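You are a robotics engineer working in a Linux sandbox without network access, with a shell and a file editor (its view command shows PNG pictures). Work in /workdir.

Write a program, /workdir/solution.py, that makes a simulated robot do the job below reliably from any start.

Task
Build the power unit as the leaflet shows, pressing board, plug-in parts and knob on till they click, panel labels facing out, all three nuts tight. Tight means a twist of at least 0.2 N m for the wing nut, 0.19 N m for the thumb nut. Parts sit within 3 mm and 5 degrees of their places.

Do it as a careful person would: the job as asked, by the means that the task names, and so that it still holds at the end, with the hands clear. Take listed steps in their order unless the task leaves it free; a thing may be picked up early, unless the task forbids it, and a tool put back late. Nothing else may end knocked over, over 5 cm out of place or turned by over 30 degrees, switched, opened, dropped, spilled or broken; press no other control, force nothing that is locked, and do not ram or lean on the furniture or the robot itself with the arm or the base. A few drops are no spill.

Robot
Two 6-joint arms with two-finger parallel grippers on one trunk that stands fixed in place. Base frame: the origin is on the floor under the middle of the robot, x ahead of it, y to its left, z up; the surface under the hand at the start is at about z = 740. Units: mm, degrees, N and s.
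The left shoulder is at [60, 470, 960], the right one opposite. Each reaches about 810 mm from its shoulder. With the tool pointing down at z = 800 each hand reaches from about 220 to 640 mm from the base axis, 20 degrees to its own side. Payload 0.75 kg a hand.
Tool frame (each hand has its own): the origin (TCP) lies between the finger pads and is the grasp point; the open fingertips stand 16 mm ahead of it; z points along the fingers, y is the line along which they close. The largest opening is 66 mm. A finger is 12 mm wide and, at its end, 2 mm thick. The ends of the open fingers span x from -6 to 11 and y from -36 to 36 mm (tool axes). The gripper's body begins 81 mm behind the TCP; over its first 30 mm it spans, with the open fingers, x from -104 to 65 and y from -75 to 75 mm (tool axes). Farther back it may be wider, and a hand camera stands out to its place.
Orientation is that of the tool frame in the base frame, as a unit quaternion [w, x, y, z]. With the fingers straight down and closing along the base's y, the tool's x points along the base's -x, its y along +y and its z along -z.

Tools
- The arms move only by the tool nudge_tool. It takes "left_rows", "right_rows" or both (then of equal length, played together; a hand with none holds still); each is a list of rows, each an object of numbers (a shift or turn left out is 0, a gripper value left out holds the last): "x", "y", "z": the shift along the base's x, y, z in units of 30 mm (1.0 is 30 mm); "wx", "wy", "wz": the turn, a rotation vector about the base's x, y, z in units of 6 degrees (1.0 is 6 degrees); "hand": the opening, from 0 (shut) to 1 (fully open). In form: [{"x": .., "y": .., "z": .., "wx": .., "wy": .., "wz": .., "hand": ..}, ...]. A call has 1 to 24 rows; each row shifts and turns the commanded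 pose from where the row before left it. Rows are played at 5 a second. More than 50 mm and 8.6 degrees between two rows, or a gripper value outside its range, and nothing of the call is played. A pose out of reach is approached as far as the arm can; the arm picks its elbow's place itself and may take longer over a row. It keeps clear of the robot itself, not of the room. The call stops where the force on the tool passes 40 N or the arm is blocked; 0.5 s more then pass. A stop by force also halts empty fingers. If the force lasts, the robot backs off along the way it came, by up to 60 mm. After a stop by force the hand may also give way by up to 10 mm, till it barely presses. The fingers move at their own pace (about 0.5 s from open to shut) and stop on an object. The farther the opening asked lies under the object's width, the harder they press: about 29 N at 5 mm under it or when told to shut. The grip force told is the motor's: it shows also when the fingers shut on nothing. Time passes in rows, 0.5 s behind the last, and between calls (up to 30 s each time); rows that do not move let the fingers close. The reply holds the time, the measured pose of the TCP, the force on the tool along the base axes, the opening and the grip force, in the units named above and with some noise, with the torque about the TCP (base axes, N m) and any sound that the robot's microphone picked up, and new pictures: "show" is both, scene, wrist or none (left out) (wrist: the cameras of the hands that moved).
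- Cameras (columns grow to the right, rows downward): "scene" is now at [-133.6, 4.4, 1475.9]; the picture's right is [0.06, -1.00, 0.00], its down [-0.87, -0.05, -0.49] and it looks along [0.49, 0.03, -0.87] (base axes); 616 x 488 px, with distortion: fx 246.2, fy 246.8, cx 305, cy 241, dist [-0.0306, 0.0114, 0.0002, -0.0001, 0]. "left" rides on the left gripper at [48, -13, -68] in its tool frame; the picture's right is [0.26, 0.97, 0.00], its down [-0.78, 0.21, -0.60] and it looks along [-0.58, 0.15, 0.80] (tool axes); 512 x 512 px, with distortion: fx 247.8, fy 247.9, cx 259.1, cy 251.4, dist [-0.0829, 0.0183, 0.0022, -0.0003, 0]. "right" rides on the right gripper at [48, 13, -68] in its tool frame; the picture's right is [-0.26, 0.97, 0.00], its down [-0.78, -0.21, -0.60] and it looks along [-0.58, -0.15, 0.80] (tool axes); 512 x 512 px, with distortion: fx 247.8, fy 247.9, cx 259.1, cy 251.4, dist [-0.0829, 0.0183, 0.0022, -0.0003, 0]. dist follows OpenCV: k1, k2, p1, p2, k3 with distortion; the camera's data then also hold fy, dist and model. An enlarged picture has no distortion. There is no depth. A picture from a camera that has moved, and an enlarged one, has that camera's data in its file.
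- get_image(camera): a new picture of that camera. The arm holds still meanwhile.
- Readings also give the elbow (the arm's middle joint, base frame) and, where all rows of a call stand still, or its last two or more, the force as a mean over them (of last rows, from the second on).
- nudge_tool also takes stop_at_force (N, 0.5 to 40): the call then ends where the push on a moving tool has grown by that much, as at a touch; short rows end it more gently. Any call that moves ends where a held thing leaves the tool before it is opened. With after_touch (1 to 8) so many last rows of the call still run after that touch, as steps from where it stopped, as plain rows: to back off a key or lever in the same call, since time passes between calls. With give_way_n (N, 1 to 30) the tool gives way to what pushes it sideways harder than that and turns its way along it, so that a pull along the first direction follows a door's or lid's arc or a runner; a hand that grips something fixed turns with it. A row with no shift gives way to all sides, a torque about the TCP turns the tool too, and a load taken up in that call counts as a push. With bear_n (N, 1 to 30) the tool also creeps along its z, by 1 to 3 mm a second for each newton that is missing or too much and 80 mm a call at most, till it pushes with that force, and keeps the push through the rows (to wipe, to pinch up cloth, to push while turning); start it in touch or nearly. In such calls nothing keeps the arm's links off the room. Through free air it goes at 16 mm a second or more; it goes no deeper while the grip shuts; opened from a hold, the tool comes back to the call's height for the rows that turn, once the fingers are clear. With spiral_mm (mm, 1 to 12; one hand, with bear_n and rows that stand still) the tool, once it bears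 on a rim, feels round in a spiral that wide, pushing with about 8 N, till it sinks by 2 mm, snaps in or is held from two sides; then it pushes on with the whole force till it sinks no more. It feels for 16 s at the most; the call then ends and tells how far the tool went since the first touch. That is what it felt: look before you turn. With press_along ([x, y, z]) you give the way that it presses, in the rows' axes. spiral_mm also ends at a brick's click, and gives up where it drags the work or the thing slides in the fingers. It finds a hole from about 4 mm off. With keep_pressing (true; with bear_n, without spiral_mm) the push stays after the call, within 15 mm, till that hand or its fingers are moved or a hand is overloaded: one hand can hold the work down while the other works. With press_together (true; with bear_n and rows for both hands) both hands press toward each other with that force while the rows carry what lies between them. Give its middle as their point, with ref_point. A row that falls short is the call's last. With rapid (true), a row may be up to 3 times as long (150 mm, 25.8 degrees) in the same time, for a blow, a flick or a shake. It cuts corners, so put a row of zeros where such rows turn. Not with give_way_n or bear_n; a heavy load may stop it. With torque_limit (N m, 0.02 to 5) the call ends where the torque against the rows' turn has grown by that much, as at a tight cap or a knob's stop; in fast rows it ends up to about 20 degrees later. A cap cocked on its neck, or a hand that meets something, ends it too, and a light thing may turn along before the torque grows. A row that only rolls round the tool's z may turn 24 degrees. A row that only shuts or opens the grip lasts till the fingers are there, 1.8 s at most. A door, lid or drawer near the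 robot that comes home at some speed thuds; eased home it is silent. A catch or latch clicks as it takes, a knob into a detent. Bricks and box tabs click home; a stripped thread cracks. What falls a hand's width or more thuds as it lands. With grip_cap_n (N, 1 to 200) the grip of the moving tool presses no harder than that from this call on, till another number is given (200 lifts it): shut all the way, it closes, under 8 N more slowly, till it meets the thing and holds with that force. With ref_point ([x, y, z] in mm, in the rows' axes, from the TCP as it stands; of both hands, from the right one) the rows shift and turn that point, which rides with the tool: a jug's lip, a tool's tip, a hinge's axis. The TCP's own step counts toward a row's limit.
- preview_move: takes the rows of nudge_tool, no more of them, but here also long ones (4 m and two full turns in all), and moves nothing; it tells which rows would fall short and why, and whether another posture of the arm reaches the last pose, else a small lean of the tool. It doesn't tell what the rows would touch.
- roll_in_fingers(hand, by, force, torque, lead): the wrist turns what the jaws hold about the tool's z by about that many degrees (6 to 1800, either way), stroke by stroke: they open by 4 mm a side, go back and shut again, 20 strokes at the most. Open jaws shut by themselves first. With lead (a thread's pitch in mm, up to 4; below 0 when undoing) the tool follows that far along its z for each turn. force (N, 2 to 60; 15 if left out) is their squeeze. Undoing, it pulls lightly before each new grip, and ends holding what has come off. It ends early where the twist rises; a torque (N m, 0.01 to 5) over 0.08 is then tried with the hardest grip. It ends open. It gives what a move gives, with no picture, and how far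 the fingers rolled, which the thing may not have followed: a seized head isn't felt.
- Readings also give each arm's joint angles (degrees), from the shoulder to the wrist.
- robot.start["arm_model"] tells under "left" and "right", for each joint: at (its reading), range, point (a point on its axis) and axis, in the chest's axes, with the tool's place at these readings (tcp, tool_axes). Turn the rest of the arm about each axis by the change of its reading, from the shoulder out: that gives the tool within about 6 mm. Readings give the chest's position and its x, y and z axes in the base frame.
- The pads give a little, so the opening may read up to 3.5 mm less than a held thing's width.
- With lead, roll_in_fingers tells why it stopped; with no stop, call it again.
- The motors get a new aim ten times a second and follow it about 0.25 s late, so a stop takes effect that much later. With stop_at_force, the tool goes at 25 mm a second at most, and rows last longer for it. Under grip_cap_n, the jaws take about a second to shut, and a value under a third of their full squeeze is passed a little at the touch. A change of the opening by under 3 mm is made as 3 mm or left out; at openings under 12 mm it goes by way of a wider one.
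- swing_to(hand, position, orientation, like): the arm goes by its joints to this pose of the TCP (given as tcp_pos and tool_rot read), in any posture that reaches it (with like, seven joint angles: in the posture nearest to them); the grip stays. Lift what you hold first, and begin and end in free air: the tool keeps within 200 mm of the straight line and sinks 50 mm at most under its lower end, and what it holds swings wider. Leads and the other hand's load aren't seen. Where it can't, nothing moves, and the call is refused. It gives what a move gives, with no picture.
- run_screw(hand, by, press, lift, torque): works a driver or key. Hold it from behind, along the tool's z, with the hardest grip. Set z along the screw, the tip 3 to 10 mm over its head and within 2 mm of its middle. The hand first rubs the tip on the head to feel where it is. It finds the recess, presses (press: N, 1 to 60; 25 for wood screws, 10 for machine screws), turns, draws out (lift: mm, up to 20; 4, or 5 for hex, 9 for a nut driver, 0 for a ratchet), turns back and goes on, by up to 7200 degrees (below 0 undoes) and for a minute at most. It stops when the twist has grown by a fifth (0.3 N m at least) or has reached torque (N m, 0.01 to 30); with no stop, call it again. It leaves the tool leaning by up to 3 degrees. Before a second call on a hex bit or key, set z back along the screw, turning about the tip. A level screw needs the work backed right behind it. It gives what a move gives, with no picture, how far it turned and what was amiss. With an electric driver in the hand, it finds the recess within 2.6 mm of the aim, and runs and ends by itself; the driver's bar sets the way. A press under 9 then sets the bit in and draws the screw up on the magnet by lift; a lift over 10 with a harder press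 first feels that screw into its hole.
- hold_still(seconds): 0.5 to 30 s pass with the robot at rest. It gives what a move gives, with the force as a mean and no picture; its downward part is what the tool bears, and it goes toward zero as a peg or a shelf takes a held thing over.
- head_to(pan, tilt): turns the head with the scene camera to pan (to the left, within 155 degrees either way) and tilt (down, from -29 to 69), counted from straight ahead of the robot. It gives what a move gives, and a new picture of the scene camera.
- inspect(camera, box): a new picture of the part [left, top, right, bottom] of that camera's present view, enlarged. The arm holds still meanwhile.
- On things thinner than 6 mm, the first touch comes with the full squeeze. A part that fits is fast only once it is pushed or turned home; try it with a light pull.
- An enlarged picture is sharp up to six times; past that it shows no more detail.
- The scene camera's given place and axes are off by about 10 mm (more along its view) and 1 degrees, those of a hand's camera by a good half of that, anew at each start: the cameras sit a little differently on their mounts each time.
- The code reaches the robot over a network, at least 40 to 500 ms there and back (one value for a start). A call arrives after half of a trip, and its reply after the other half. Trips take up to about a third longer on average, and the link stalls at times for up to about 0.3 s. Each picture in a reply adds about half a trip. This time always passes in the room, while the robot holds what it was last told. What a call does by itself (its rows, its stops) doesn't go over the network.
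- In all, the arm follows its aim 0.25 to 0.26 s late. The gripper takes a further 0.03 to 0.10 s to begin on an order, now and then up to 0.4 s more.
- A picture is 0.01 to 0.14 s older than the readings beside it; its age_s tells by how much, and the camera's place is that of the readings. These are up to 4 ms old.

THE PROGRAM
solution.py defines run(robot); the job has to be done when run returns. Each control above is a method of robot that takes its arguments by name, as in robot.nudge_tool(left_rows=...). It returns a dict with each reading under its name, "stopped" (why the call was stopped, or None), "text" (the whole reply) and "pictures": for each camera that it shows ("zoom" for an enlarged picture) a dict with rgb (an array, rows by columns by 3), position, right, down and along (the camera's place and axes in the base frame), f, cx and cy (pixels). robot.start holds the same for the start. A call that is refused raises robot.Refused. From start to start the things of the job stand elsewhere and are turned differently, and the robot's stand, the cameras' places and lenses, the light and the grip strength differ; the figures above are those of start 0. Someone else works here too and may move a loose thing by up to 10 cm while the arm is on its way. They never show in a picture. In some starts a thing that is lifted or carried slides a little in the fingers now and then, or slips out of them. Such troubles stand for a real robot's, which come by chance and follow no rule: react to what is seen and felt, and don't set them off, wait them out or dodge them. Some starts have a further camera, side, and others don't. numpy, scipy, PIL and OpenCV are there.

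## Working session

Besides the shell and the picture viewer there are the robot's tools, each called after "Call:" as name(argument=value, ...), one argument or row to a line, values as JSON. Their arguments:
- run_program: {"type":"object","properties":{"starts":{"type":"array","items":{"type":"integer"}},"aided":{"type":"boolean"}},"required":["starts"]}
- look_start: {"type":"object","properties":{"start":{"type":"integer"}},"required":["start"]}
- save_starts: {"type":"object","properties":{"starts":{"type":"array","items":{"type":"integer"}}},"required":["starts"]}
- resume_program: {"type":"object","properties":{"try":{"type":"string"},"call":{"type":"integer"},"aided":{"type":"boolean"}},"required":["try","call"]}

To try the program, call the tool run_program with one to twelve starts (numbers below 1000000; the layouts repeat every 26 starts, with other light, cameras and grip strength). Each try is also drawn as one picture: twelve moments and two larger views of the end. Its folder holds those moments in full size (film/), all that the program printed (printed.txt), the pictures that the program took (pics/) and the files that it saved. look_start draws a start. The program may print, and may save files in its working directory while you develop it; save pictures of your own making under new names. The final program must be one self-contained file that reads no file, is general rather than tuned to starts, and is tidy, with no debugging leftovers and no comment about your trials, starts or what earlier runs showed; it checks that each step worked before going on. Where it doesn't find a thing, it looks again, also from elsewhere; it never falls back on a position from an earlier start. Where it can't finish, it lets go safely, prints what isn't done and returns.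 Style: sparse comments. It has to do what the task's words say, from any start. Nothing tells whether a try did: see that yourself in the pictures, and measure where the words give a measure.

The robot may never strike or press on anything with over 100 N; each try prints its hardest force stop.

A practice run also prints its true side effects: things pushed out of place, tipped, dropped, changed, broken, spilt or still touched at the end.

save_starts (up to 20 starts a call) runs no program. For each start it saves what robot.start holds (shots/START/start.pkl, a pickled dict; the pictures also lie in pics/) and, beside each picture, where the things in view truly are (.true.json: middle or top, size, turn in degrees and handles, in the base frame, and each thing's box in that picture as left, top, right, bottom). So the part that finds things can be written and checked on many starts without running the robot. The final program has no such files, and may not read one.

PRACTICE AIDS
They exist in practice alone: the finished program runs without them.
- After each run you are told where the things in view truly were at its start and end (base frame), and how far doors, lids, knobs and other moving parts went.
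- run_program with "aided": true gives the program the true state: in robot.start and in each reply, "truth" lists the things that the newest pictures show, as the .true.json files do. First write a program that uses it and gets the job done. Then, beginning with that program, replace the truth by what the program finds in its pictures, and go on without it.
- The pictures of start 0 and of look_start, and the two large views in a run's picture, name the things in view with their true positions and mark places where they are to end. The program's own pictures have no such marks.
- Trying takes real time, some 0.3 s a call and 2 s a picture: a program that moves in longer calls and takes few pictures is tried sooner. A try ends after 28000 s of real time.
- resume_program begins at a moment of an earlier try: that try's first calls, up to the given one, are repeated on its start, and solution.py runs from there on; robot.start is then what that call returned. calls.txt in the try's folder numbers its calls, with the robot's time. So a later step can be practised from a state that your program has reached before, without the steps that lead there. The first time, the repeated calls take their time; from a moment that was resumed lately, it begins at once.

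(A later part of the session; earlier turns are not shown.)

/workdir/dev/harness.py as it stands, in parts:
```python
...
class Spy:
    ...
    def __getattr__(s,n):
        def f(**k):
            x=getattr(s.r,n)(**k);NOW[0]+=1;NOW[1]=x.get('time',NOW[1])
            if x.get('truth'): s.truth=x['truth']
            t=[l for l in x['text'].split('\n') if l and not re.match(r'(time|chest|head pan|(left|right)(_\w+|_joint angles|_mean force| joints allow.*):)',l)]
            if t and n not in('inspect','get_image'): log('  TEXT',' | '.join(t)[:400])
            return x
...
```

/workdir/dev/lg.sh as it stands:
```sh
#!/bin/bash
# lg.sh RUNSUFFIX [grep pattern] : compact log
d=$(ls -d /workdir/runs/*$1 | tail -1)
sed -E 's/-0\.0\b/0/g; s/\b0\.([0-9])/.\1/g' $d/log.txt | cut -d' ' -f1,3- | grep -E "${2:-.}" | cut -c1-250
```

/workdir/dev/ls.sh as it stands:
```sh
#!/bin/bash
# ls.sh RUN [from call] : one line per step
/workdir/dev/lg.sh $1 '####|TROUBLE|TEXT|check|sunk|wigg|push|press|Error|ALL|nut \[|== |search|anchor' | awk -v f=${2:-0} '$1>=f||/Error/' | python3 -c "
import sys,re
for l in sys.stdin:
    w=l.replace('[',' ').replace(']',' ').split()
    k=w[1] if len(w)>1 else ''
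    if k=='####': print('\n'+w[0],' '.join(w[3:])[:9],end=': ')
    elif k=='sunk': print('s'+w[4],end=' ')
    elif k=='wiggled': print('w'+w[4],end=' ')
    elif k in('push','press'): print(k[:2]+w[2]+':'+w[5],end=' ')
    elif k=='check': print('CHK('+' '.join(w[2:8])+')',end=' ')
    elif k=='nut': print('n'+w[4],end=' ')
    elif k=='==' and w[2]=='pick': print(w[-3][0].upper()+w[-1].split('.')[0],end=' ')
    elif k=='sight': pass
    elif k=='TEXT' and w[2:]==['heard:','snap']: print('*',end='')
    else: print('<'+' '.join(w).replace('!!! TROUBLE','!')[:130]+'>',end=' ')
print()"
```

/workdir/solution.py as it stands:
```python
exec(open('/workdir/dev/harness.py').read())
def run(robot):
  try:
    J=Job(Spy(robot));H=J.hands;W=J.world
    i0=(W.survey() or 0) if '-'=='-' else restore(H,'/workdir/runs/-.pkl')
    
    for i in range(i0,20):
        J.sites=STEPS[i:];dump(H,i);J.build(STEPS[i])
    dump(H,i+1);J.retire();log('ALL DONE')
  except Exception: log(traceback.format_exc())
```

```bash
cd /workdir && for s in 8 10 11 13 14 15 16 17 19 21; do echo "=== $s"; dev/ls.sh 037_start$s | cut -c1-700; done
```

```text
=== 8

56 0 seat: L10 <58 ! the seat is not where it was> <67 search seat (.97, array( 327., 389., 748. )), (.35, array( 182., 503., 744. )), (.34, array( 183., 478., 746. ))> L s33.8 w27.2 s27.1 w24.2 s-.1 CHK(.6 -.4 .1 .0 .0 0) 
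105 1 board: L19 s1.5 pu8:1.3 *pu14:.1 CHK(.0 -.1 .3 .0 .0 .3) 
138 2 transfo: L9 s.1 CHK(-.3 -.2 .5 -.3 -.9 .0) 
166 3 disc: L s-.7 CHK(-.2 -.5 -.6 .0 -.3 .9) 
204 4 wing nu: L10 s5.6 CHK(.7 0 4.8 .1 -.3 -.2) n52.9 n52.2 n51.5 n51.0 n50.6 n50.2 n49.5 n49.1 n48.6 n47.9 n47.4 n46.8 
499 5 choke: R29 <513 anchor -.2 .1 1.0 .2 .4 .0> L s1.5 pu8:1.4 *pu14:.6 CHK(.1 .0 .0 .0 .0 0) 
555 6 capacit: L2 L41 L s2.0 pu8:1.7 *pu14:.8 CHK(-.1 0 .9 .3 -.2 .0) 
629 7 capacit: L2 R41 <663 anchor .1 .1 -.1 .1 .1 -.2> L s5.1 w2.1 s2.1 pu8:1.7 <700 anchor .5 .0 -.1 -.1 .8 -.1> pu14:1.6 *pu20:.3 CHK(.0 -.1 1.0 .3 -.2 .5) 
708 8 heat si: R50 L <746 anchor 2.7 0 -2.4 .2 3.1 .0> s6.7 w4.9 s4.6 w4.1 <763 anchor -.1 0 .1 .1 -.1 0> s2.3 pu8:2.2 *pu14:1.0 CHK(.3 .1 1.1 -.2 0 .2) 
784 9 relay: R41 L s2.3 pu8:2.0 pu14:1.8 *pu20:1.0 CHK(.5 .8 .8 2.6 -1.1 .5) 
841 10 fuse: L1 s5.2 pu8:4.5 *pu14:1.0 CHK(.3 .1 0 .0 .0 .1) 
878 11 fuse: L1 s5.4 pu8:5.1 pu14:2.6 *pu20:-.4 CHK(.3 -.5 -.1 .2 .1 .4) 
913 12 termin: L39 L s5.8 w4.5 s1.7 pu8:1.6 pu14:1.6 *pu20:.6 CHK(1.1 .7 .7 4.4 1.1 -179.9) 
968 13 fan: R L s-.5 CHK(.6 .5 -.4 .6 -.3 .6) 
1026 14 front : L <1043 anchor -.5 -.2 5.7 .4 -.5 -.2> s-1.1 CHK(-.4 .1 -.1 .0 -.1 .1) 
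1076 15 rear p: L <1094 anchor -.3 .0 .1 .2 -.6 -.2> s-1.6 CHK(.0 -.1 .0 0 .2 -.2) 
1124 16 lid: L <1134 TEXT stopped in row 6 (left hand): the held thing left the tool; the commanded pose is now the measured one> <1134 ! the left arm fell short (stopped in row 6 (left hand): the held thing left the tool; the commanded pose is now the measured> <1143 search lid (.98, array( 377., 603., 754. ))> L s-.1 CHK(-.3 -.6 .1 -.1 0 0) 
1182 17 knob: L19 <1193 anchor .7 .1 2.7 -.1 .4 .0> s2.2 pu8:2.2 pu14:2.2 *pu20:1.1 CHK(-.2 .6 1.8 .0 .2 .1) 
1215 18 thumb : L10 <1227 ! the unit is not where it was> <1229 == aside thumb nut> <1248 search chassis (.86, array( 439., 312., 787. ))> L <1259 anchor -.3 .1 2.4 -.1 -1.1 0> s12.6 w12.5 s12.4 w12.4 s12.9 w13.1 s12.8 w12.6 s6.6 CHK(1.1 1.0 6.4 0 -.5 .4) n76.6 n75.8 n75.1 n74.4 n73.5 n72.7 n71.6 
1540 19 thumb : R L s6.4 CHK(.3 1.1 6.4 .3 -.1 .2) n76.4 n75.7 n74.6 n73.6 n72.8 n72.1 n71.2 
1792 20: <1794 ALL DONE> 
=== 10

56 0 seat: L s.1 CHK(.3 -.5 .0 .0 .0 .0) 
89 1 board: <89 == aside transformer> L <92 ! the transformer is not where it was> <94 == aside transformer> <102 search transformer (.74, array( 315., 173., 753. ))> L <121 == aside disc> R R9 L s1.5 pu8:1.3 *pu14:.5 CHK(.2 -.5 .0 0 .0 -.1) 
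201 2 transfo: L s.4 CHK(-.3 -.1 0 .0 -.1 0) 
233 3 disc: R L s-.4 CHK(.9 -.4 -1.0 -.2 -.2 0) 
285 4 wing nu: R30 L s5.6 CHK(.6 -.3 5.0 0 0 .2) n52.9 n52.1 n51.5 n51.0 n50.7 n50.2 n49.8 n49.3 n48.7 n48.1 n47.6 n47.2 
608 5 choke: R L s1.6 pu8:1.6 *pu14:.2 CHK(.2 .0 .1 .0 .0 0) 
668 6 capacit: R37 <680 anchor -.9 1.0 -.7 -.9 .9 3.4> R41 L s1.9 pu8:1.7 pu14:1.5 *pu20:-1.1 CHK(.0 -.2 .9 0 .0 .2) 
741 7 capacit: R1 R41 L s1.8 pu8:1.5 pu14:1.2 pu20:-2.7 <815 anchor -.4 -.1 -3.2 .2 -.8 -.1> pu26:-9.0 <817 anchor -1.9 -.1 -9.7 .3 -.5 0> CHK(.0 .2 .9 .3 -.3 .2) pr12:-.8 pr18:-.9 pr24:-.9 pr29:-1.3 <834 TEXT stops so far: 1, the hardest at 45 N | stopped in row 2 (left hand): the force on the tool passed its limit at 45 N (the > CHK(.0 .2 .7 .3 -.2 .2) 
836 8 heat si: R10 <837 TEXT stops so far: 1, the hardest at 45 N> <838 TEXT stops so far: 1, the hardest at 45 N> <840 TEXT stops so far: 1, the hardest at 45 N> <841 TEXT stops so far: 1, the hardest at 45 N> <842 TEXT stops so far: 1, the hardest at 45 N> <843 TEXT stops so far: 1, the hardest at 45 N> <844 TEXT stops so far: 1, the hardest at 45 N> <845 TEXT stops so far: 1, the hardest at 45 N> <847 TEXT stops so far: 1, the hardest at 45 N> <849 TEXT stops so far: 1, the hardest at 45 N> <850 TEXT stops so far: 1, the hardest at 45 N> <851 TEXT stops so far: 1, the hardest at 45 N> <852 TEXT stops so far: 1, the hardest at 45 N> <853 TEXT stops so far: 1, the hardest at 45 N> <854 TEXT
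893 9 relay: <894 TEXT stops so far: 1, the hardest at 45 N> <895 TEXT stops so far: 1, the hardest at 45 N> <897 TEXT stops so far: 1, the hardest at 45 N> R42 <899 TEXT stops so far: 1, the hardest at 45 N> <900 TEXT stops so far: 1, the hardest at 45 N> <902 TEXT stops so far: 1, the hardest at 45 N> <903 TEXT stops so far: 1, the hardest at 45 N> <904 TEXT stops so far: 1, the hardest at 45 N> <905 TEXT stops so far: 1, the hardest at 45 N> <906 TEXT stops so far: 1, the hardest at 45 N> <907 TEXT stops so far: 1, the hardest at 45 N> <909 TEXT stops so far: 1, the hardest at 45 N> <910 TEXT stops so far: 1, the hardest at 45 N> <912 TEXT stops so far: 1, the hardest at 45 N> <913 TEXT s
958 10 fuse: L20 <959 TEXT stops so far: 1, the hardest at 45 N> <961 TEXT stops so far: 1, the hardest at 45 N> <962 TEXT stops so far: 1, the hardest at 45 N> <963 TEXT stops so far: 1, the hardest at 45 N> <964 TEXT stops so far: 1, the hardest at 45 N> <965 TEXT stops so far: 1, the hardest at 45 N> <966 TEXT stops so far: 1, the hardest at 45 N> <968 TEXT stops so far: 1, the hardest at 45 N> <971 TEXT stops so far: 1, the hardest at 45 N> <972 TEXT stops so far: 1, the hardest at 45 N> <975 TEXT stops so far: 1, the hardest at 45 N> <976 TEXT stops so far: 1, the hardest at 45 N> <977 TEXT stops so far: 1, the hardest at 45 N> <978 TEXT stops so far: 1, the hardest at 45 N> <979 TEXT s
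1017 11 fuse: R <1018 TEXT stops so far: 1, the hardest at 45 N> <1019 TEXT stops so far: 1, the hardest at 45 N> <1021 TEXT stops so far: 1, the hardest at 45 N> <1022 TEXT stops so far: 1, the hardest at 45 N> <1023 TEXT stops so far: 1, the hardest at 45 N> <1024 TEXT stops so far: 1, the hardest at 45 N> <1025 TEXT stops so far: 1, the hardest at 45 N> <1026 TEXT stops so far: 1, the hardest at 45 N> <1028 TEXT stops so far: 1, the hardest at 45 N> <1030 TEXT stops so far: 1, the hardest at 45 N> <1031 TEXT stops so far: 1, the hardest at 45 N> <1032 TEXT stops so far: 1, the hardest at 45 N> <1033 TEXT stops so far: 1, the hardest at 45 N> <1034 TEXT stops so far: 1, the hardest at 45 N
1077 12 termin: <1078 TEXT stops so far: 1, the hardest at 45 N> <1079 TEXT stops so far: 1, the hardest at 45 N> L10 <1081 TEXT stops so far: 1, the hardest at 45 N> <1082 TEXT stops so far: 1, the hardest at 45 N> <1084 TEXT stops so far: 1, the hardest at 45 N> <1085 TEXT stops so far: 1, the hardest at 45 N> <1086 TEXT stops so far: 1, the hardest at 45 N> <1087 TEXT stops so far: 1, the hardest at 45 N> <1088 TEXT stops so far: 1, the hardest at 45 N> <1089 TEXT stops so far: 1, the hardest at 45 N> <1090 anchor -1.8 .0 2.0 .0 .1 -.1> <1091 TEXT stops so far: 1, the hardest at 45 N> <1093 TEXT stops so far: 1, the hardest at 45 N> <1094 TEXT stops so far: 1, the hardest at 45 N> <1095 T
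1150 13 fan: <1151 TEXT stops so far: 1, the hardest at 45 N> <1152 TEXT stops so far: 1, the hardest at 45 N> R <1154 TEXT stops so far: 1, the hardest at 45 N> <1156 TEXT stops so far: 1, the hardest at 45 N> <1157 TEXT stops so far: 1, the hardest at 45 N> <1158 TEXT stops so far: 1, the hardest at 45 N> <1159 TEXT stops so far: 1, the hardest at 45 N> <1160 TEXT stops so far: 1, the hardest at 45 N> <1161 TEXT stops so far: 1, the hardest at 45 N> <1163 TEXT stops so far: 1, the hardest at 45 N> <1165 TEXT stops so far: 1, the hardest at 45 N> <1166 TEXT stops so far: 1, the hardest at 45 N> <1167 TEXT stops so far: 1, the hardest at 45 N> <1168 TEXT stops so far: 1, the hardest at 45 N>
1212 14 front : <1213 TEXT stops so far: 1, the hardest at 45 N> L <1215 TEXT stops so far: 1, the hardest at 45 N> <1217 TEXT stops so far: 1, the hardest at 45 N> <1218 TEXT stops so far: 1, the hardest at 45 N> <1219 TEXT stops so far: 1, the hardest at 45 N> <1220 TEXT stops so far: 1, the hardest at 45 N> <1221 TEXT stops so far: 1, the hardest at 45 N> <1222 TEXT stops so far: 1, the hardest at 45 N> <1224 TEXT stops so far: 1, the hardest at 45 N> <1225 TEXT stops so far: 1, the hardest at 45 N> <1226 TEXT stops so far: 1, the hardest at 45 N> <1228 TEXT stops so far: 1, the hardest at 45 N> <1229 anchor -.1 -.2 -1.9 .4 -.4 -.4> <1231 TEXT stops so far: 1, the hardest at 45 N> <1232 T
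1261 15 rear p: <1262 TEXT stops so far: 1, the hardest at 45 N> L9 <1264 TEXT stops so far: 1, the hardest at 45 N> <1265 TEXT stops so far: 1, the hardest at 45 N> <1267 TEXT stops so far: 1, the hardest at 45 N> <1268 TEXT stops so far: 1, the hardest at 45 N> <1269 TEXT stops so far: 1, the hardest at 45 N> <1270 TEXT stops so far: 1, the hardest at 45 N> <1271 TEXT stops so far: 1, the hardest at 45 N> <1272 TEXT stops so far: 1, the hardest at 45 N> <1274 TEXT stops so far: 1, the hardest at 45 N> <1275 TEXT stops so far: 1, the hardest at 45 N> <1276 TEXT stops so far: 1, the hardest at 45 N> <1278 TEXT stops so far: 1, the hardest at 45 N> <1279 anchor .1 .1 -1.9 -.1 -.4 -.5> <1281 T
1316 16 lid: L <1317 TEXT stops so far: 1, the hardest at 45 N> <1319 TEXT stops so far: 1, the hardest at 45 N> <1320 TEXT stops so far: 1, the hardest at 45 N> <1321 TEXT stops so far: 1, the hardest at 45 N> <1322 TEXT stops so far: 1, the hardest at 45 N> <1323 TEXT stops so far: 1, the hardest at 45 N> <1324 TEXT stops so far: 1, the hardest at 45 N> <1326 TEXT stops so far: 1, the hardest at 45 N> <1329 TEXT stops so far: 1, the hardest at 45 N> <1330 TEXT stops so far: 1, the hardest at 45 N> <1333 TEXT stops so far: 1, the hardest at 45 N> <1334 TEXT stops so far: 1, the hardest at 45 N> <1335 TEXT stops so far: 1, the hardest at 45 N> <1336 TEXT stops so far: 1, the hardest at 45 N>
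1354 17 knob: R <1355 TEXT stops so far: 1, the hardest at 45 N> <1356 TEXT stops so far: 1, the hardest at 45 N> R <1358 TEXT stops so far: 1, the hardest at 45 N> <1360 TEXT stops so far: 1, the hardest at 45 N> <1361 TEXT stops so far: 1, the hardest at 45 N> <1362 TEXT stops so far: 1, the hardest at 45 N> <1363 TEXT stops so far: 1, the hardest at 45 N> <1364 TEXT stops so far: 1, the hardest at 45 N> <1365 TEXT stops so far: 1, the hardest at 45 N> <1367 TEXT stops so far: 1, the hardest at 45 N> <1369 TEXT stops so far: 1, the hardest at 45 N> <1370 TEXT stops so far: 1, the hardest at 45 N> <1371 TEXT stops so far: 1, the hardest at 45 N> <1372 TEXT stops so far: 1, the hardest at 45
1408 18 thumb : R <1409 TEXT stops so far: 1, the hardest at 45 N> <1410 TEXT stops so far: 1, the hardest at 45 N> <1412 TEXT stops so far: 1, the hardest at 45 N> <1413 TEXT stops so far: 1, the hardest at 45 N> <1414 TEXT stops so far: 1, the hardest at 45 N> <1415 TEXT stops so far: 1, the hardest at 45 N> <1416 TEXT stops so far: 1, the hardest at 45 N> <1417 TEXT stops so far: 1, the hardest at 45 N> <1419 TEXT stops so far: 1, the hardest at 45 N> <1421 TEXT stops so far: 1, the hardest at 45 N> <1422 TEXT stops so far: 1, the hardest at 45 N> <1423 TEXT stops so far: 1, the hardest at 45 N> <1424 TEXT stops so far: 1, the hardest at 45 N> <1425 TEXT stops so far: 1, the hardest at 45
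1664 19 thumb : <1664 == pull left -60.6 -35.0 .0> <1665 TEXT stops so far: 1, the hardest at 45 N> <1667 TEXT stops so far: 1, the hardest at 45 N> <1668 TEXT stops so far: 1, the hardest at 45 N> <1669 TEXT stops so far: 1, the hardest at 45 N> <1670 TEXT stops so far: 1, the hardest at 45 N> <1671 TEXT stops so far: 1, the hardest at 45 N> <1672 TEXT stops so far: 1, the hardest at 45 N> <1673 TEXT stops so far: 1, the hardest at 45 N> <1674 TEXT stops so far: 1, the hardest at 45 N> <1675 TEXT stops so far: 1, the hardest at 45 N> <1676 TEXT stops so far: 1, the hardest at 45 N> <1677 TEXT stops so far: 1, the hardest at 45 N> <1678 TEXT stops so far: 1, the hardest at 45 N> <1679 TEXT s
1942 20: <1943 TEXT stops so far: 2, the hardest at 45 N> <1943 ALL DONE> 
=== 11

56 0 seat: L <64 ! a poor grip on the seat> L <68 ! the seat is not where it was> <77 search seat (.95, array( 404., 361., 747. )), (.26, array( 224., 386., 746. )), (.24, array( 224., 353., 746. )), (.2, array( 2> L s-.4 CHK(0 -.1 0 .0 .0 .0) 
119 1 board: R L40 s8.9 w8.4 s1.7 pu8:1.4 *pu14:.5 CHK(.2 .7 .4 .1 -.1 -.6) 
202 2 transfo: L s0 CHK(-1.2 -.5 -.1 .2 .1 0) 
230 3 disc: L s-.1 CHK(.4 .2 -.7 .1 .2 .3) 
259 4 wing nu: L s4.6 CHK(.3 .2 4.4 .1 .0 -.9) n52.3 n51.6 n51.1 n50.6 n50.1 n49.8 n49.0 n48.6 n48.0 n47.6 n47.2 n46.7 
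562 5 choke: L s1.2 pu8:1.1 *pu14:-.2 CHK(.1 -.1 .0 .0 .0 0) 
593 6 capacit: L42 L s2.1 pu8:1.6 *pu14:.4 CHK(.0 .0 1.1 .2 .0 .2) 
644 7 capacit: R42 L10 s2.1 pu8:1.6 *pu14:.1 CHK(.1 .1 .1 0 .0 0) 
703 8 heat si: R29 L20 s5.3 w2.1 s2.0 pu8:1.5 pu14:1.1 *pu20:-.1 CHK(-.6 -.4 1.0 .1 .7 -.2) 
760 9 relay: L41 <775 anchor -.2 0 -.5 -.1 -2.0 .1> L s4.9 w1.9 s1.9 pu8:1.7 pu14:1.1 *pu20:0 CHK(.2 .4 .8 1.5 -.6 .7) 
818 10 fuse: L10 s5.2 pu8:4.1 *pu14:.1 CHK(-.2 .9 .3 .2 -.4 -.4) 
855 11 fuse: L s5.2 pu8:2.0 *pu14:-.7 CHK(-.2 .3 -.1 0 0 -.2) 
888 12 termin: L10 L40 L <935 ! the terminal block lies differently> L s1.1 pu8:1.0 <972 anchor .8 -.3 -.8 .2 1.0 -.3> *pu14:.5 CHK(.1 -.2 .0 .0 .0 .0) 
978 13 fan: R10 L s-.1 CHK(.2 .1 -.1 0 .1 -.2) 
1037 14 front : L <1054 anchor -.1 -.2 -.8 .1 -.1 -.1> s-2.2 CHK(.2 .1 .1 .0 .1 -.1) 
1087 15 rear p: <1087 == pull left -45.0 77.9 .0> L <1140 anchor 1.6 0 -.6 .0 .9 -.3> s46.3 w43.4 s43.6 w37.9 s35.9 w29.7 s27.1 w22.5 s22.4 w17.0 s15.2 w11.0 s11.4 w7.2 s8.2 w3.7 s3.5 CHK(-.2 -.5 -.1 0 .1 0) 
1184 16 lid: L s.2 CHK(-.6 -.6 .3 .0 -.1 -.1) 
1217 17 knob: R30 <1227 ! no place for the knob as it is held> <1229 ! no place for the knob as it is held> <1231 ! no place for the knob as it is held> 
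=== 13

56 0 seat: L19 s-.4 CHK(-.4 .7 -.2 .0 0 0) 
90 1 board: <90 == aside transformer> L <101 TEXT stopped in row 4 (left hand): the held thing left the tool; the commanded pose is now the measured one> <101 ! the left arm fell short (stopped in row 4 (left hand): the held thing left the tool; the commanded pose is now the measured > <103 == aside disc> L R39 L20 s2.2 pu8:1.5 *pu14:.6 CHK(-.1 0 .2 .0 0 .7) 
182 2 transfo: <190 search transformer (.78, array( 383., 208., 754. ))> L30 s.1 CHK(.7 -.1 0 -.9 -1.5 .1) 
218 3 disc: L20 s-1.0 CHK(.4 0 -.8 -.2 -.4 0) 
256 4 wing nu: <256 == pull left -125.6 33.6 .0> R10 L s4.7 CHK(.4 .3 4.3 .1 -.3 .1) n52.2 n51.3 n50.9 n50.5 n50.0 n49.5 n49.1 n48.4 n47.8 n47.3 n46.8 n46.4 
614 5 choke: R <628 anchor -.8 -.1 .8 .2 -2.0 -.1> L s6.3 w6.2 <670 anchor -.6 .1 .8 .2 -1.2 0> s5.8 w5.7 s5.5 w5.0 s5.3 w5.0 s5.1 w5.0 s4.9 w4.8 s5.2 w5.0 s5.0 w4.9 <750 ! the choke does not go in> s5.2 w5.1 <773 anchor .1 0 -.3 -.1 -.2 .0> s5.4 w5.3 s5.7 w5.6 s5.2 w5.0 s5.4 w5.3 s5.7 w5.6 <844 anchor -.2 0 3.5 -.1 -.1 .0> s5.6 w5.5 s5.5 w5.5 <873 ! the choke does not go in> s5.7 w5.6 s5.5 w5.3 s5.6 w5.4 s5.2 w5.3 s5.4 w5.2 <940 anchor -.4 0 3.7 -.1 -.5 .0> s5.2 w5.2 s5.7 w5.5 s5.2 w5.1 <984 ! the choke does not go in> 
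=== 14

56 0 seat: L10 s-.4 CHK(.7 -.3 0 0 .0 .0) 
92 1 board: L29 s1.1 pu8:1.1 *pu14:.5 CHK(.1 -.1 .0 0 0 .1) 
128 2 transfo: L9 s.1 CHK(.2 -.5 .0 .1 .0 0) 
156 3 disc: L s.2 CHK(.2 -.5 -1.2 0 -.1 -.5) 
186 4 wing nu: R L s4.4 CHK(.8 .0 4.4 0 0 .2) n52.5 n51.8 n51.2 n50.7 n50.0 n49.6 n49.2 n48.6 n48.1 n47.8 n47.0 n46.6 
509 5 choke: L s1.7 pu8:1.7 pu14:1.6 *pu20:.7 CHK(.6 .2 -.1 .5 .0 .1) 
542 6 capacit: R41 L s1.4 pu8:1.4 *pu14:.2 CHK(-.1 .0 1.0 .3 -.2 .4) 
594 7 capacit: R2 R41 L <647 anchor .2 -.1 8.1 .1 -.1 -.5> s1.8 pu8:1.8 *pu14:.7 CHK(.3 -.1 .8 .3 -.1 .3) 
665 8 heat si: L10 L s1.9 pu8:1.8 pu14:1.8 *pu20:.8 CHK(.3 .5 1.3 .8 -1.5 1.0) 
715 9 relay: R2 R42 <749 anchor -.1 .2 -.8 .2 -1.7 0> L s1.6 pu8:1.5 <781 anchor .6 -.1 -.3 .1 .7 -.1> pu14:1.7 *pu20:.7 CHK(.6 .3 .5 -.7 -1.9 .5) 
789 10 fuse: L s5.5 pu8:4.5 pu14:1.8 pu20:.0 pu26:-1.4 CHK(.1 -.3 .1 .0 .0 .1) pr12:-1.8 pr18:-1.8 pr24:-1.6 pr29:-1.6 pr34:-1.6 CHK(.2 -.3 .1 .0 .0 .1) 
841 11 fuse: L s6.2 w5.7 pu8:4.7 *pu14:.4 CHK(.2 .3 0 0 .0 .1) 
870 12 termin: L40 <881 ! the terminal block has slipped> <885 ! the terminal block has slipped> <889 ! the terminal block has slipped> 
=== 15

56 0 seat: L s0 CHK(.1 -.5 0 .0 .0 0) 
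89 1 board: R29 L30 s2.0 pu8:1.9 *pu14:1.0 CHK(.4 -.1 .3 .0 .0 .3) 
150 2 transfo: L1 s.3 CHK(-.7 -.2 -.5 -.3 .2 0) 
182 3 disc: L s-.6 CHK(.2 -.3 -.8 -.1 -.2 .4) 
216 4 wing nu: L s5.2 CHK(.5 .1 4.6 .0 -.3 -.3) n52.7 n52.1 n51.6 n51.0 n50.3 n49.7 n49.4 n48.9 n48.6 n47.9 n47.2 n46.6 
509 5 choke: R10 L s5.2 w1.9 s1.7 pu8:1.6 pu14:1.5 *pu20:.6 CHK(.1 .0 .0 .0 .0 .0) 
564 6 capacit: R42 L41 L s1.8 pu8:1.7 pu14:1.7 *pu20:.7 CHK(-.1 -.1 1.0 .2 -.3 -.1) 
642 7 capacit: R42 L s1.9 pu8:1.7 *pu14:.5 CHK(-.1 -.1 1.1 .2 -.3 -.6) 
693 8 heat si: R L10 s4.2 w2.5 s2.4 pu8:1.9 <739 anchor 2.9 0 -1.0 .1 6.2 0> s7.9 w1.8 s2.0 pu8:1.6 pu14:1.6 *pu20:.7 CHK(.1 .1 1.0 -.2 .0 .5) 
766 9 relay: R1 R42 L <814 ! the relay lies differently> L1 s2.5 pu8:2.3 pu14:2.3 *pu20:1.2 CHK(-.1 .2 1.5 -.9 .1 -.1) 
856 10 fuse: L s5.6 pu8:4.5 *pu14:-.1 CHK(.3 .2 0 0 .0 .1) 
885 11 fuse: L s5.4 pu8:2.8 *pu14:.0 CHK(.2 0 0 .0 .0 .2) 
914 12 termin: L L40 L s5.0 w2.1 s1.6 pu8:1.5 pu14:1.6 *pu20:.4 CHK(-.5 .3 .5 -.1 1.1 .3) 
991 13 fan: R10 L s-.5 CHK(.1 -.1 .0 .4 -.1 .2) 
1045 14 front : L <1062 anchor .5 .1 -.8 .1 -.4 -.2> s-.6 CHK(.2 0 .0 .0 .0 .0) 
1095 15 rear p: L9 <1107 anchor -.1 -.1 -6.0 -.3 1.7 -.4> <1113 anchor -.1 .0 4.7 .6 -1.5 .0> s-.7 CHK(.3 -.6 -.1 0 .1 -.1) 
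1146 16 lid: L s.1 CHK(.4 -.8 0 0 .0 .0) 
1185 17 knob: R L s1.9 pu8:1.8 *pu14:.8 CHK(.1 .1 -.4 .3 .9 -.4) 
1241 18 thumb : L s6.4 CHK(1.1 .8 6.0 -.4 -.1 -.4) n76.1 n75.3 n74.2 n73.4 n72.5 n71.5 n70.6 
1477 19 thumb : <1477 == pull left -52.0 30.0 .0> L19 L <1527 ! no place for the thumb nut as it is held> <1529 ! no place for the thumb nut as it is held> <1531 ! no place for the thumb nut as it is held> 
=== 16

56 0 seat: L s33.7 w25.8 s25.8 w18.8 s16.1 w9.0 s9.0 w3.3 s3.1 CHK(-.6 .2 -.1 .0 0 0) 
92 1 board: <92 == aside transformer> L <112 == aside capacitor> L1 <136 == aside terminal block> R <159 == aside disc> L R9 L10 <206 ! the board is not where it was> <216 search board (.68, array( 329., 53., 752. ))> L10 s1.7 pu8:1.2 pu14:.9 *pu20:0 CHK(-.1 -.1 .2 .0 0 .5) 
253 2 transfo: L s.1 CHK(-.8 -.6 .3 -.1 .3 -.5) 
290 3 disc: L s-.7 CHK(.5 -.4 -.8 0 -.2 .0) 
328 4 wing nu: R L s4.9 CHK(.9 0 4.1 -.1 -.3 .2) n51.9 n51.4 n50.5 n50.1 n49.8 n49.2 n48.8 n48.2 n47.7 n47.3 n46.8 n46.2 n46.1 n46.0 
682 5 choke: R L s5.0 w1.5 s1.4 pu8:1.2 *pu14:.4 CHK(.0 0 .0 .0 0 0) 
743 6 capacit: L1 R41 L s3.9 w2.0 s1.6 pu8:1.4 pu14:1.2 *pu20:.2 CHK(-.1 .0 1.0 .2 -.2 .1) 
819 7 capacit: R42 L10 s.9 pu8:.9 *pu14:.1 CHK(-.2 .1 1.0 .2 -.3 .1) 
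878 8 heat si: <878 == pull right -150.0 .0 .0> R20 R10 s17.4 w11.6 s13.0 w6.8 s6.8 w6.0 s.9 pu8:.9 pu14:.8 *pu20:-.3 CHK(.3 .1 .9 0 .1 .1) 
992 9 relay: R41 L s6.1 w6.4 s2.7 pu8:2.2 pu14:1.5 *pu20:1.0 CHK(.3 0 1.1 -1.3 .1 0) 
1069 10 fuse: R9 s7.3 w6.9 s7.1 w6.4 s8.4 w7.3 s7.3 w6.4 s7.7 w6.4 s6.4 pu8:5.4 *pu14:1.7 CHK(-.3 -1.4 2.3 1.0 0 .2) 
1181 11 fuse: R9 s5.4 pu8:2.4 *pu14:-.9 CHK(-.2 -.8 .2 .2 .3 .4) 
1208 12 termin: R40 L s1.1 pu8:1.0 *pu14:.1 CHK(.4 -.3 .1 -.8 -.9 -.2) 
1266 13 fan: R L s15.7 w13.6 s.2 CHK(.4 -.4 .1 .2 -.2 -.3) 
1327 14 front : L <1344 anchor .4 -.2 -.3 .2 .1 0> s-.1 CHK(-.2 -.1 0 .0 0 .0) 
1372 15 rear p: <1372 == pull left -52.0 30.0 .0> L <1413 anchor -.1 0 -.7 .0 -.1 -.2> s64.9 w58.4 s44.0 w38.6 s38.3 w31.6 s31.6 w25.6 s24.0 w17.9 s18.2 w10.8 s10.8 w6.1 s4.7 CHK(-.2 -.1 -.1 .0 .1 -.1) 
1454 16 lid: L s-1.0 CHK(1.3 .4 .2 -.1 0 .2) 
1492 17 knob: R9 s1.3 pu8:1.1 *pu14:-.1 CHK(.4 .2 .0 -.7 .5 .2) 
1528 18 thumb : R L s5.9 CHK(-.6 -1.0 6.0 -.2 -.4 -.4) n76.2 n75.2 n74.2 n73.5 n72.8 n72.1 n70.9 
1777 19 thumb : R10 s6.1 CHK(-1.0 .3 5.7 0 -.2 .4) n76.1 n75.5 n74.7 n73.8 n73.1 n72.2 n71.0 
2030 20: <2031 ALL DONE> 
=== 17

56 0 seat: L s0 CHK(.2 -.5 .0 .0 .0 0) 
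97 1 board: <97 ! the board or its place is out of reach> <99 ! the board or its place is out of reach> <101 ! the board or its place is out of reach> 
=== 19

56 0 seat: L s-.1 CHK(.5 -.1 0 .0 .0 .0) 
89 1 board: R9 <109 ! something is in the way of the board> <111 ! no place for the board as it is held> <113 ! no place for the board as it is held> 
=== 21

56 0 seat: L s52.5 w52.3 s-1.1 CHK(-.6 -.2 -.3 .1 .1 -1.6) 
113 1 board: <113 == aside relay> R12 <138 == aside heat sink> R <158 == aside wing nut> R <169 anchor -.8 .3 -.5 -1.3 1.0 1.5> R39 <188 TEXT stopped in row 5 (right hand): the held thing left the tool; the commanded pose is now the measured one> <188 ! the right arm fell short (stopped in row 5 (right hand): the held thing left the tool; the commanded pose is now the measure> <197 search board (.57, array( 593., -65., 756. )), (.58, array( 592., -65., 758. ))> R28 L20 s2.9 pu8:2.8 pu14:2.4 pu20:2.5 *pu26:1.7 CHK(.3 .1 .2 0 0 .0) 
261 2 transfo: L s-.1 CHK(-.3 .3 -.1 -.1 -.1 .0) 
289 3 disc: L s-.2 CHK(.1 -.6 -1.0 -.1 .0 .3) 
327 4 wing nu: R L s5.4 CHK(.6 0 4.7 .1 -.1 -.2) n52.7 n51.9 n51.4 n50.9 n50.5 n50.0 n49.4 n48.9 n48.2 n47.8 n47.2 n46.6 
644 5 choke: R L10 <679 anchor -.9 .1 1.3 .1 -.8 0> s5.0 w5.2 s5.4 w5.3 s4.6 w4.6 <718 anchor .1 .0 -1.0 -.1 -.5 .1> s5.3 w5.2 <729 ! the choke has slipped> <733 ! the choke has slipped> <737 ! the choke has slipped> 
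```

```bash
cd /workdir && sed -i 's/(time|chest|head pan|/(time|stops so far|chest|head pan|/' dev/harness.py && sed -i "s#| grep -E \"\${2:-.}\"#| grep -vE 'TEXT stops so far: [0-9]+, the hardest at [0-9]+ N\$' | grep -E \"\${2:-.}\"#" dev/lg.sh
cat src/i_things.py src/j_plan.py
```

```text
# ---------------------------------------------------------------- how parts are gripped, and where they go

PAD = np.array([3.7, 0.0, 14.0])
YAWS = 24
ANY_TURN = np.array([rz(2 * np.pi * k / YAWS) for k in range(YAWS)])
DECISIVE = 20.0


def hand_points(fine):
    """Points on the shut hand's underside in tool axes, and how far each moves per mm of opening."""
    points = []
    for side, d in product((-1, 1), (0, 3, 6, 10, 14, 19, 25, 32, 40, 49, 59, 70) if fine else (0, 18, 40, 65)):
        gap = 5.5 if fine else 20
        xs = np.linspace(-1.3 - 0.364 * d, 8.7 + 0.218 * d + 8 * (d > 55), 2 + int((10 + 0.6 * d) / gap))
        ys = np.linspace(1.65 + 0.377 * d, 0.1 * d, 1 + int(0.28 * d / gap + 0.5))
        points += [(x, side * y, TIP - d, side / 2) for x in xs for y in ys]
    for x0, x1, half, z in ((-24, 24, 82, -75), (40, 58, 22, -68), (65, 66, 25, -81), (-110, -40, 25, -88), (-112, -110, 25, -135),
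                            (-30, 30, 30, -140), (-30, 30, 30, -210)):
        points += [(x, y, z, 0) for x in np.linspace(x0, x1, 1 + round((x1 - x0) / 22))
                   for y in np.linspace(-half, half, 1 + round(half / 11))]
    points = np.array(points)
    return points[:, :3], points[:, 3:] * (0, 1, 0)


HAND_POINTS = {fine: hand_points(fine) for fine in (False, True)}


def hand_at(width, fine=False):
    points, motion = HAND_POINTS[fine]
    return points + np.asarray(width)[..., None, None] * motion


class Kind:
    """A sort of part. A pinch is the closing axis, the width there and the point between the pads.
    `same` and `alike` count the turns about z that leave the part as it is, or nearly so.
    The hand may lean by `most` degrees, and open by `room` more than the width."""

    def __init__(self, name, pinches, same=1, alike=1, lying="z", fallen="", most=140, room=30):
        self.name, self.shape, self.room = name, SHAPES[name], room
        self.same, self.twins = ANY_TURN[::YAWS // same], ANY_TURN[::YAWS // alike]
        self.prior = spread(6, 1.5, 0.7, 12) if lying else spread(1.5, 0.3, 0.12, 2)
        self.lying, self.rests = rests(self.shape, lying), rests(self.shape, lying + fallen)
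        grasps = []
        for (axis, width, point), flip, lean in product(pinches, (0, 180)[:1 + same % 2], range(-180, 180, 10)):
            frame = {"x": rz(90 * DEG), "y": np.eye(4), "z": rx(90 * DEG)}[axis]
            G = shift(point) @ frame @ rz(flip * DEG) @ ry(lean * DEG) @ DOWN @ shift(-PAD)
            if (axis == "z" or abs(lean) <= most) and self.shape.distance(apply(G, hand_at(width + 3, True))).min() > 0.3:
                grasps.append((G, width))
        self.grasps, self.widths = np.array([g[0] for g in grasps]), np.array([g[1] for g in grasps])
        low, high = self.shape.low, self.shape.high
        xs, ys = (np.linspace(low[k], high[k], 2 + int((high[k] - low[k]) / 18)) for k in (0, 1))
        self.hull = np.array(list(product(xs, ys, (low[2], high[2])[:1 + (self.shape.radius < 50)])))
        self.top = np.r_[pinches[0][2][:2] if pinches else (0, 0), high[2]]
        if same == YAWS:
            self.hull[:, :2] *= np.minimum(1, high[0] / (norm(self.hull[:, :2], axis=1, keepdims=True) + 1e-9))

    def lookalikes(self, pose):
        """Other ways in which the part could lie on this spot."""
        middle, floor = apply(pose, self.shape.middle), apply(pose, self.shape.corners)[:, 2].min()
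        for rest in self.rests:
            axis = np.argmin(abs(rest[2, :3]))
            first = heading(pose[:, np.argmin(abs(pose[2, :3]))]) - heading(rest[:, axis])
            for T in ANY_TURN[:YAWS // len(self.same) if abs(rest[2, 2]) > 0.9 else YAWS:2]:
                yield shift(*middle[:2], floor) @ T @ rz(first) @ rest


KINDS = {kind.name: kind for kind in (
    Kind("chassis", []),
    Kind("stud", [("y", 6, (0, 0, 6.5))], same=YAWS, most=40),
    Kind("rack", []),
    Kind("fuse holder", []),
    Kind("lid", [("y", 13, (0, 0, 21))], most=40),
    Kind("board", [("x", 22, (-4.7, 2, 16)), ("y", 22, (-4.7, 2, 14))], most=50, room=12),
    Kind("front panel", [("y", 2, (0, 0, 42))], alike=2, lying="", most=30),
    Kind("rear panel", [("y", 2, (0, 0, 42))], alike=2, lying="", most=30),
    Kind("fuse", [("y", 14, (0, 0, 7))], same=2, most=40),
    Kind("transformer", [("y", 54, (0, 0, 18))], same=YAWS, fallen="x"),
    Kind("seat", [("y", 20, (0, 0, 9.5))], same=YAWS, most=50),
    Kind("relay", [("x", 20, (0, 0, 20)), ("y", 28, (0, 0, 20)), ("z", 32, (0, 0, 16))], alike=2, lying="zxy"),
    Kind("capacitor", [("x", 23.5, (0, 0, 29)), ("y", 23.5, (0, 0, 29)), ("z", 43, (0, 0, 21.5))],
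         alike=4, lying="zx"),
    Kind("terminal block", [("x", 40, (0, 0, 16)), ("y", 14, (0, 0, 16)), ("z", 24, (0, 0, 12))],
         alike=2, lying="zy", fallen="xZ"),
    Kind("knob", [("y", 24, (0, 0, 9))], same=YAWS, fallen="x"),
    Kind("choke", [("x", 25, (0, 0, 14)), ("y", 25, (0, 0, 14))], alike=2, fallen="xy"),
    Kind("thumb nut", [("y", 25.5, (0, 0, 7))], same=YAWS, most=50),
    Kind("disc", [("y", 46, (0, 0, 6))], same=YAWS, most=50),
    Kind("fan", [("x", 15, (0, 0, 38)), ("y", 50, (0, 0, 38))], alike=2, fallen="x"),
    Kind("heat sink", [("x", 50, (0, 0, 21)), ("y", 30, (0, 0, 21))], same=2, fallen="xy"),
    Kind("wing nut", [("x", 34, (0, 0, 10))], same=2, most=50))}


class Site:
    """A part's place on its host. The part meets the host `entry` mm above it, and has found its way in
    when less than `snug` mm are left. It comes down from a little aside (`shy`) if a wall is near.
    Beyond `reach` from the shoulder, the unit is drawn nearer first."""

    def __init__(self, part, host, place, entry, snug=3.5, clicks=False, torque=0.0, shy=(0, 0, 0), reach=620):
        self.part, self.host, self.pose, self.entry, self.snug = part, host, shift(place), entry, snug
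        self.clicks, self.torque, self.shy, self.reach = clicks, torque, shy, reach


NUT_GRIPS = {"wing nut": (14, shift(0, 0, 5) @ DOWN @ shift(-PAD)), "thumb nut": (25.5, shift(0, 0, 5.5) @ DOWN @ shift(-PAD))}
STEPS = [
    Site("seat", "chassis", (-80, 34, 6), 53, reach=655),
    Site("board", "chassis", (40, 0, 11), 9, 5, clicks=True, shy=(-8, 0, 0), reach=655),
    Site("transformer", "chassis", (-80, 34, 9), 12, reach=655),
    Site("disc", "chassis", (-80, 34, 39), 20, reach=655),
    Site("wing nut", "chassis", (-80, 34, 48), 11, 7.5, torque=0.2, reach=582),
    Site("choke", "board", (-48, -38, 2), 6, clicks=True),
    Site("capacitor", "board", (-50, 2, 2), 6, clicks=True),
    Site("capacitor", "board", (-50, 40, 2), 6, clicks=True),
    Site("heat sink", "board", (34, 40, 2), 6, clicks=True),
    Site("relay", "board", (-6, -42, 2), 6, clicks=True),
    Site("fuse", "board", (43, -8, 7), 11, 5.9, clicks=True),
    Site("fuse", "board", (43, -40, 7), 11, 5.9, clicks=True),
    Site("terminal block", "chassis", (70, -98, 6), 6, clicks=True),
    Site("fan", "chassis", (-80, -40, 6), 16),
    Site("front panel", "chassis", (0, -75, 6), 62, 8, reach=595),
    Site("rear panel", "chassis", (0, 75, 6), 62, 8, reach=595),
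    Site("lid", "chassis", (0, 0, 68), 15),
    Site("knob", "lid", (70, -48, 4), 12.5, clicks=True),
    Site("thumb nut", "chassis", (-126, 0, 70), 13, 9.5, torque=0.19, reach=578),
    Site("thumb nut", "chassis", (126, 0, 70), 13, 9.5, torque=0.19, reach=578)]


class Thing:
    """A thing in the room; once built in, it rides on its host."""

    def __init__(self, name, pose):
        self.name, self.kind, self.shape = name, KINDS[name], SHAPES[name]
        self.host, self.local, self.lost, self.fallen = None, pose, False, False
        self.votes = np.zeros(len(self.kind.twins))

    @property
    def pose(self):
        return self.host.pose @ self.local if self.host else self.local

    @pose.setter
    def pose(self, T):
        if self.host:
            self.host.pose = T @ inv(self.local)
        else:
            self.local = T

    @property
    def middle(self):
        return apply(self.pose, self.shape.middle)

    @property
    def as_it_lies(self):
        """Its resting pose, in a list, unless that is upright."""
        return [T for T in (rest @ twin for rest, twin in product(self.kind.rests[1:], self.kind.twins))
                if T[2, :3] @ self.pose[2, :3] > 0.9][:1]

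    @property
    def told(self):
        """Whether it is known which way round it is."""
        return (self.votes[0] - self.votes[1:] >= DECISIVE).all()

    def vote(self, votes):
        votes = self.votes + votes
        self.pose, votes = self.pose @ self.kind.twins[votes.argmax()], np.roll(votes, -votes.argmax())
        self.votes = votes - votes[1:].max()


class Load:
    """A thing in a hand: its pose in tool axes, once the fingers have centred it."""

    def __init__(self, arm, thing, grasp, width):
        self.arm, self.thing, self.width, self.score = arm, thing, width, 0.0
        T = inv(arm.tool) @ thing.pose
        pad, closing = apply(T @ grasp, PAD), (T @ grasp)[:3, 1]
        square = turn(unit(np.cross(closing, (0, 1, 0))) * np.arccos(min(closing[1], 1)))
        self.pose = self.taken = shift(0, -pad[1], 0) @ about(pad, square) @ T

    @property
    def held(self):
        return self.arm.width > 0.35 * self.width - 0.5

    @property
    def hull(self):
        return apply(self.pose, self.thing.kind.hull)

    def height_over(self, place):
        return (self.arm.tool @ self.pose - place)[2, 3]


# ---------------------------------------------------------------- planning

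ROBOT = Shape([block(0, 160, -700, 1000, 0, 145, "grey")])
LEAFLET_STAIRS = Shape([block(x, 220, -222, 222, 0, (x + 6) * np.tan(LEAFLET_LEAN), "white") for x in range(-4, 150, 6)])


def within_reach(cells, reach):
    return np.min([norm(cells - shoulder[:2], axis=-1) for shoulder in SHOULDERS.values()], 0) < reach


class Relief:
    """Heights over the bench in cells of 1 mm, widened by 10 mm and, for fine checks, by 2 mm."""

    CORNER = np.array([0, -750, BENCH])

    def __init__(self, bodies):
        self.maps = np.zeros((2, 1800, 1050), np.uint8)
        solids = [apply(T, np.vstack([s.bottom, s.top])) - self.CORNER for shape, T in bodies for s in shape.solids]
        for p in sorted(solids, key=lambda p: p[:, 2].max()):
            outline, height = cv2.convexHull(np.int32(p[:, :2] * 8)), int(np.clip(p[:, 2].max() + 0.8, 1, 255))
            for layer, margin in zip(self.maps, (10, 2)):
                cv2.fillConvexPoly(layer, outline, height, shift=3)
                cv2.polylines(layer, [outline], True, height, 2 * margin, shift=3)

    def height(self, points, fine=False):
        x, y = np.moveaxis(np.clip(points[..., :2] - self.CORNER[:2] + 0.5, 0, (1049, 1799)).astype(int), -1, 0)
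        height = self.maps[np.int8(fine), y, x]
        return np.where(height == 255, 1000.0, height)

    def lift(self, points, fine=False):
        """How far the points have to rise to be clear."""
        return (BENCH + self.height(points, fine) - points[..., 2]).max(-1)

    def pinch(self, tools, widths, fine=False):
        """The same for the hand; its body is given more room than its fingers."""
        points = hand_at(widths, fine)
        body = HAND_POINTS[fine][1][:, 1] == 0
        return self.lift(posed(tools, points) - np.where(body, 7, 1)[:, None] * UP, fine & ~body)


def grasp_costs(arms, relief, poses, grasps, widths, tight, askew=0.15):
    """The cost of holding a part at each pose, with each arm, by each grasp."""
    table = np.full((len(poses), len(arms), len(grasps)), np.inf, np.float32)
    up = poses[:, 2, :3] @ grasps[:, :3, :3]
    pairs = np.argwhere((abs(up[..., 1]) < askew) & (up[..., 2] < -np.cos(48 * DEG + askew / 2)))
    for k in range(0, len(pairs), 1500):
        g, p = pairs[k:k + 1500].T
        tools = poses[p] @ grasps[g]
        cost = np.array([arm.kin.strain(tools) for arm in arms]).T
        near = np.isfinite(cost).any(1)
        g, p, tools, cost = g[near], p[near], tools[near], cost[near]
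        extra = np.where(relief.pinch(tools, widths[g] + 6) > 0, np.inf, 0)
        if tight:
            i = np.flatnonzero(extra)
            for room, price in ((5, 0.3), (10, 0.1)):
                extra[i[relief.pinch(tools[i], widths[g[i]] + room, True) < 0]] = price
        tilt = np.arccos(np.clip(-tools[:, 2, 2], -1, 1))
        table[p, :, g] = cost + (extra + 0.3 * tilt + 1.2 * tilt ** 2 + 5 * tools[:, 2, 1] ** 2)[:, None]
    return table


def cells_of(points):
    x, y = np.moveaxis(np.rint((points[..., :2] - Finder.CELLS[0, 0]) / 4).astype(int), -1, 0)
    return np.clip(x, 0, Finder.CELLS.shape[0] - 1), np.clip(y, 0, Finder.CELLS.shape[1] - 1)


def room_in(free):
    """Each cell's distance from the nearest one that is not free."""
    return 4 * cv2.distanceTransform(np.uint8(free), cv2.DIST_L2, 5)


def meets(footprints, things):
    """Whether each of the things is in the way of each set of points."""
    return np.array([norm((footprints - thing.middle)[..., :2], axis=-1).min(-1) < thing.shape.radius + 12
                     for thing in things]).reshape(len(things), *footprints.shape[:-2])


def dragged(pose, stud, way, length):
    """The unit's poses as it is pulled along by a stud, about every 10 mm."""
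    poses, steps, gyration = [pose], int(abs(length) / 10.01) + 1, 110
    for _ in range(steps):
        lever = np.cross(UP, poses[-1][:3, :3] @ stud) / gyration
        slip = way - lever * (lever @ way) / (1 + lever @ lever)
        poses.append(moved(poses[-1], length / steps * np.r_[slip, 0, 0, lever @ slip / gyration]))
    return np.array(poses)


Pick = namedtuple("Pick", "cost arm approach grasp width")
Pull = namedtuple("Pull", "arm tool move blockers footprint")


class Route:
    """The cheapest ways for a part to its goal, with stops on the bench to change hand or grip."""

    def __init__(self, arms, kind, relief, goals):
        self.arms, self.kind, self.relief, self.goals = arms, kind, relief, goals
        self.stops, self.worth = np.zeros((0, len(kind.same), 4, 4)), np.zeros(0)
        self.ahead = 3 * self.costs(goals, kind.grasps, kind.widths, True).min(0, initial=np.inf)

    def costs(self, *how):
        return grasp_costs(self.arms, self.relief, *how)

    def add_stops(self, free, rests, near, crowd=()):
        """Lets the part be set down in the free cells, rather near these points and away from the crowd.
        With no goal, it stays there."""
        kind, cells = self.kind, Finder.CELLS
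        room = room_in(free & (self.relief.height(cells, True) == 0))
        turned = np.array([rz(2 * np.pi * k / YAWS) @ rest for rest in rests
                           for k in range(YAWS // len(kind.same) if abs(rest[2, 2]) > 0.9 else YAWS)])
        detour = sum(norm(cells - point[:2], axis=2) ** 2 for point in near) ** 0.5
        merit = np.minimum(room, kind.shape.radius + 35) - 0.06 * detour
        between = np.clip(700 - np.max([norm(cells - at[:2], axis=2) for at in SHOULDERS.values()], 0), 0, 110)
        merit[(room < np.sort(kind.shape.high - kind.shape.low)[1] / 2 + 7) | ~within_reach(cells, 620)] = -np.inf
        stops, prices = [], []
        for bonus in cycle((between, 0)):
            if merit.max() == -np.inf or len(stops) >= 30 * len(turned):
                break
            spot = np.unravel_index((merit + bonus).argmax(), merit.shape)
            merit[norm(cells - cells[spot], axis=2) < (20 if kind.shape.radius > 70 else 45)] = -np.inf
            poses = shift(*cells[spot], BENCH) @ turned
            gaps, crowding = room[cells_of(posed(poses, kind.hull))].min(1), meets(posed(poses, kind.hull), crowd).sum(0)
            stops += list(poses[gaps > 7])
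            prices += list(0.8 + 4 / gaps[gaps > 7] + 1.5 * crowding[gaps > 7] + detour[spot] / 3000)
        self.stops = np.reshape(stops, (-1, 1, 4, 4)) @ kind.same
        table = self.costs(self.stops.reshape(-1, 4, 4), kind.grasps, kind.widths, False)
        table = table.reshape(*self.stops.shape[:2], *table.shape[1:]).min(1)
        onward = self.ahead if len(self.goals) else 0
        for _ in range(5):
            self.worth = prices + (table + onward).min((1, 2))
            np.minimum(self.ahead, (table + self.worth[:, None, None]).min(0, initial=np.inf), out=self.ahead)

    def pick(self, pose):
        """The best way to begin from this pose. At a pinch, the fingers meet the part askew and turn it."""
        kind, best = self.kind, Pick(np.inf, None, None, None, 0)
        for a in np.array([0, 12, -12, 24, -24, 33, -33]) * DEG:
            if best.cost > self.ahead.min() + 2 + 4 * abs(a):
                turned = about(apply(pose, kind.shape.middle), rz(a)) @ pose
                across = kind.widths / np.cos(a) + 16 * np.tan(abs(a))
                total = (self.costs(turned @ kind.same, kind.grasps, across, True, 0.45) + self.ahead
                         + np.where(across < 61, 4 * abs(a), np.inf))
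                s, arm, g = np.unravel_index(total.argmin(), total.shape)
                grasp = kind.same[s] @ kind.grasps[g]
                if total.min() < best.cost:
                    best = Pick(total.min(), self.arms[arm], inv(pose) @ turned @ grasp, grasp, kind.widths[g])
        return best

    def put(self, arm, grasp, width):
        """The cost of the best pose for the part held so, that pose, and whether it is the goal."""
        a, held = self.arms.index(arm), (grasp[None], np.array([width]))
        stops = self.stops.reshape(-1, 4, 4)
        total = np.r_[3 * self.costs(self.goals, *held, True, 0.3)[:, a, 0],
                      self.costs(stops, *held, False, 0.4)[:, a, 0] + np.repeat(self.worth, len(self.kind.same)), np.inf]
        best = total.argmin()
        return total[best], np.concatenate([self.goals, stops, [np.eye(4)]])[best], best < len(self.goals)
```

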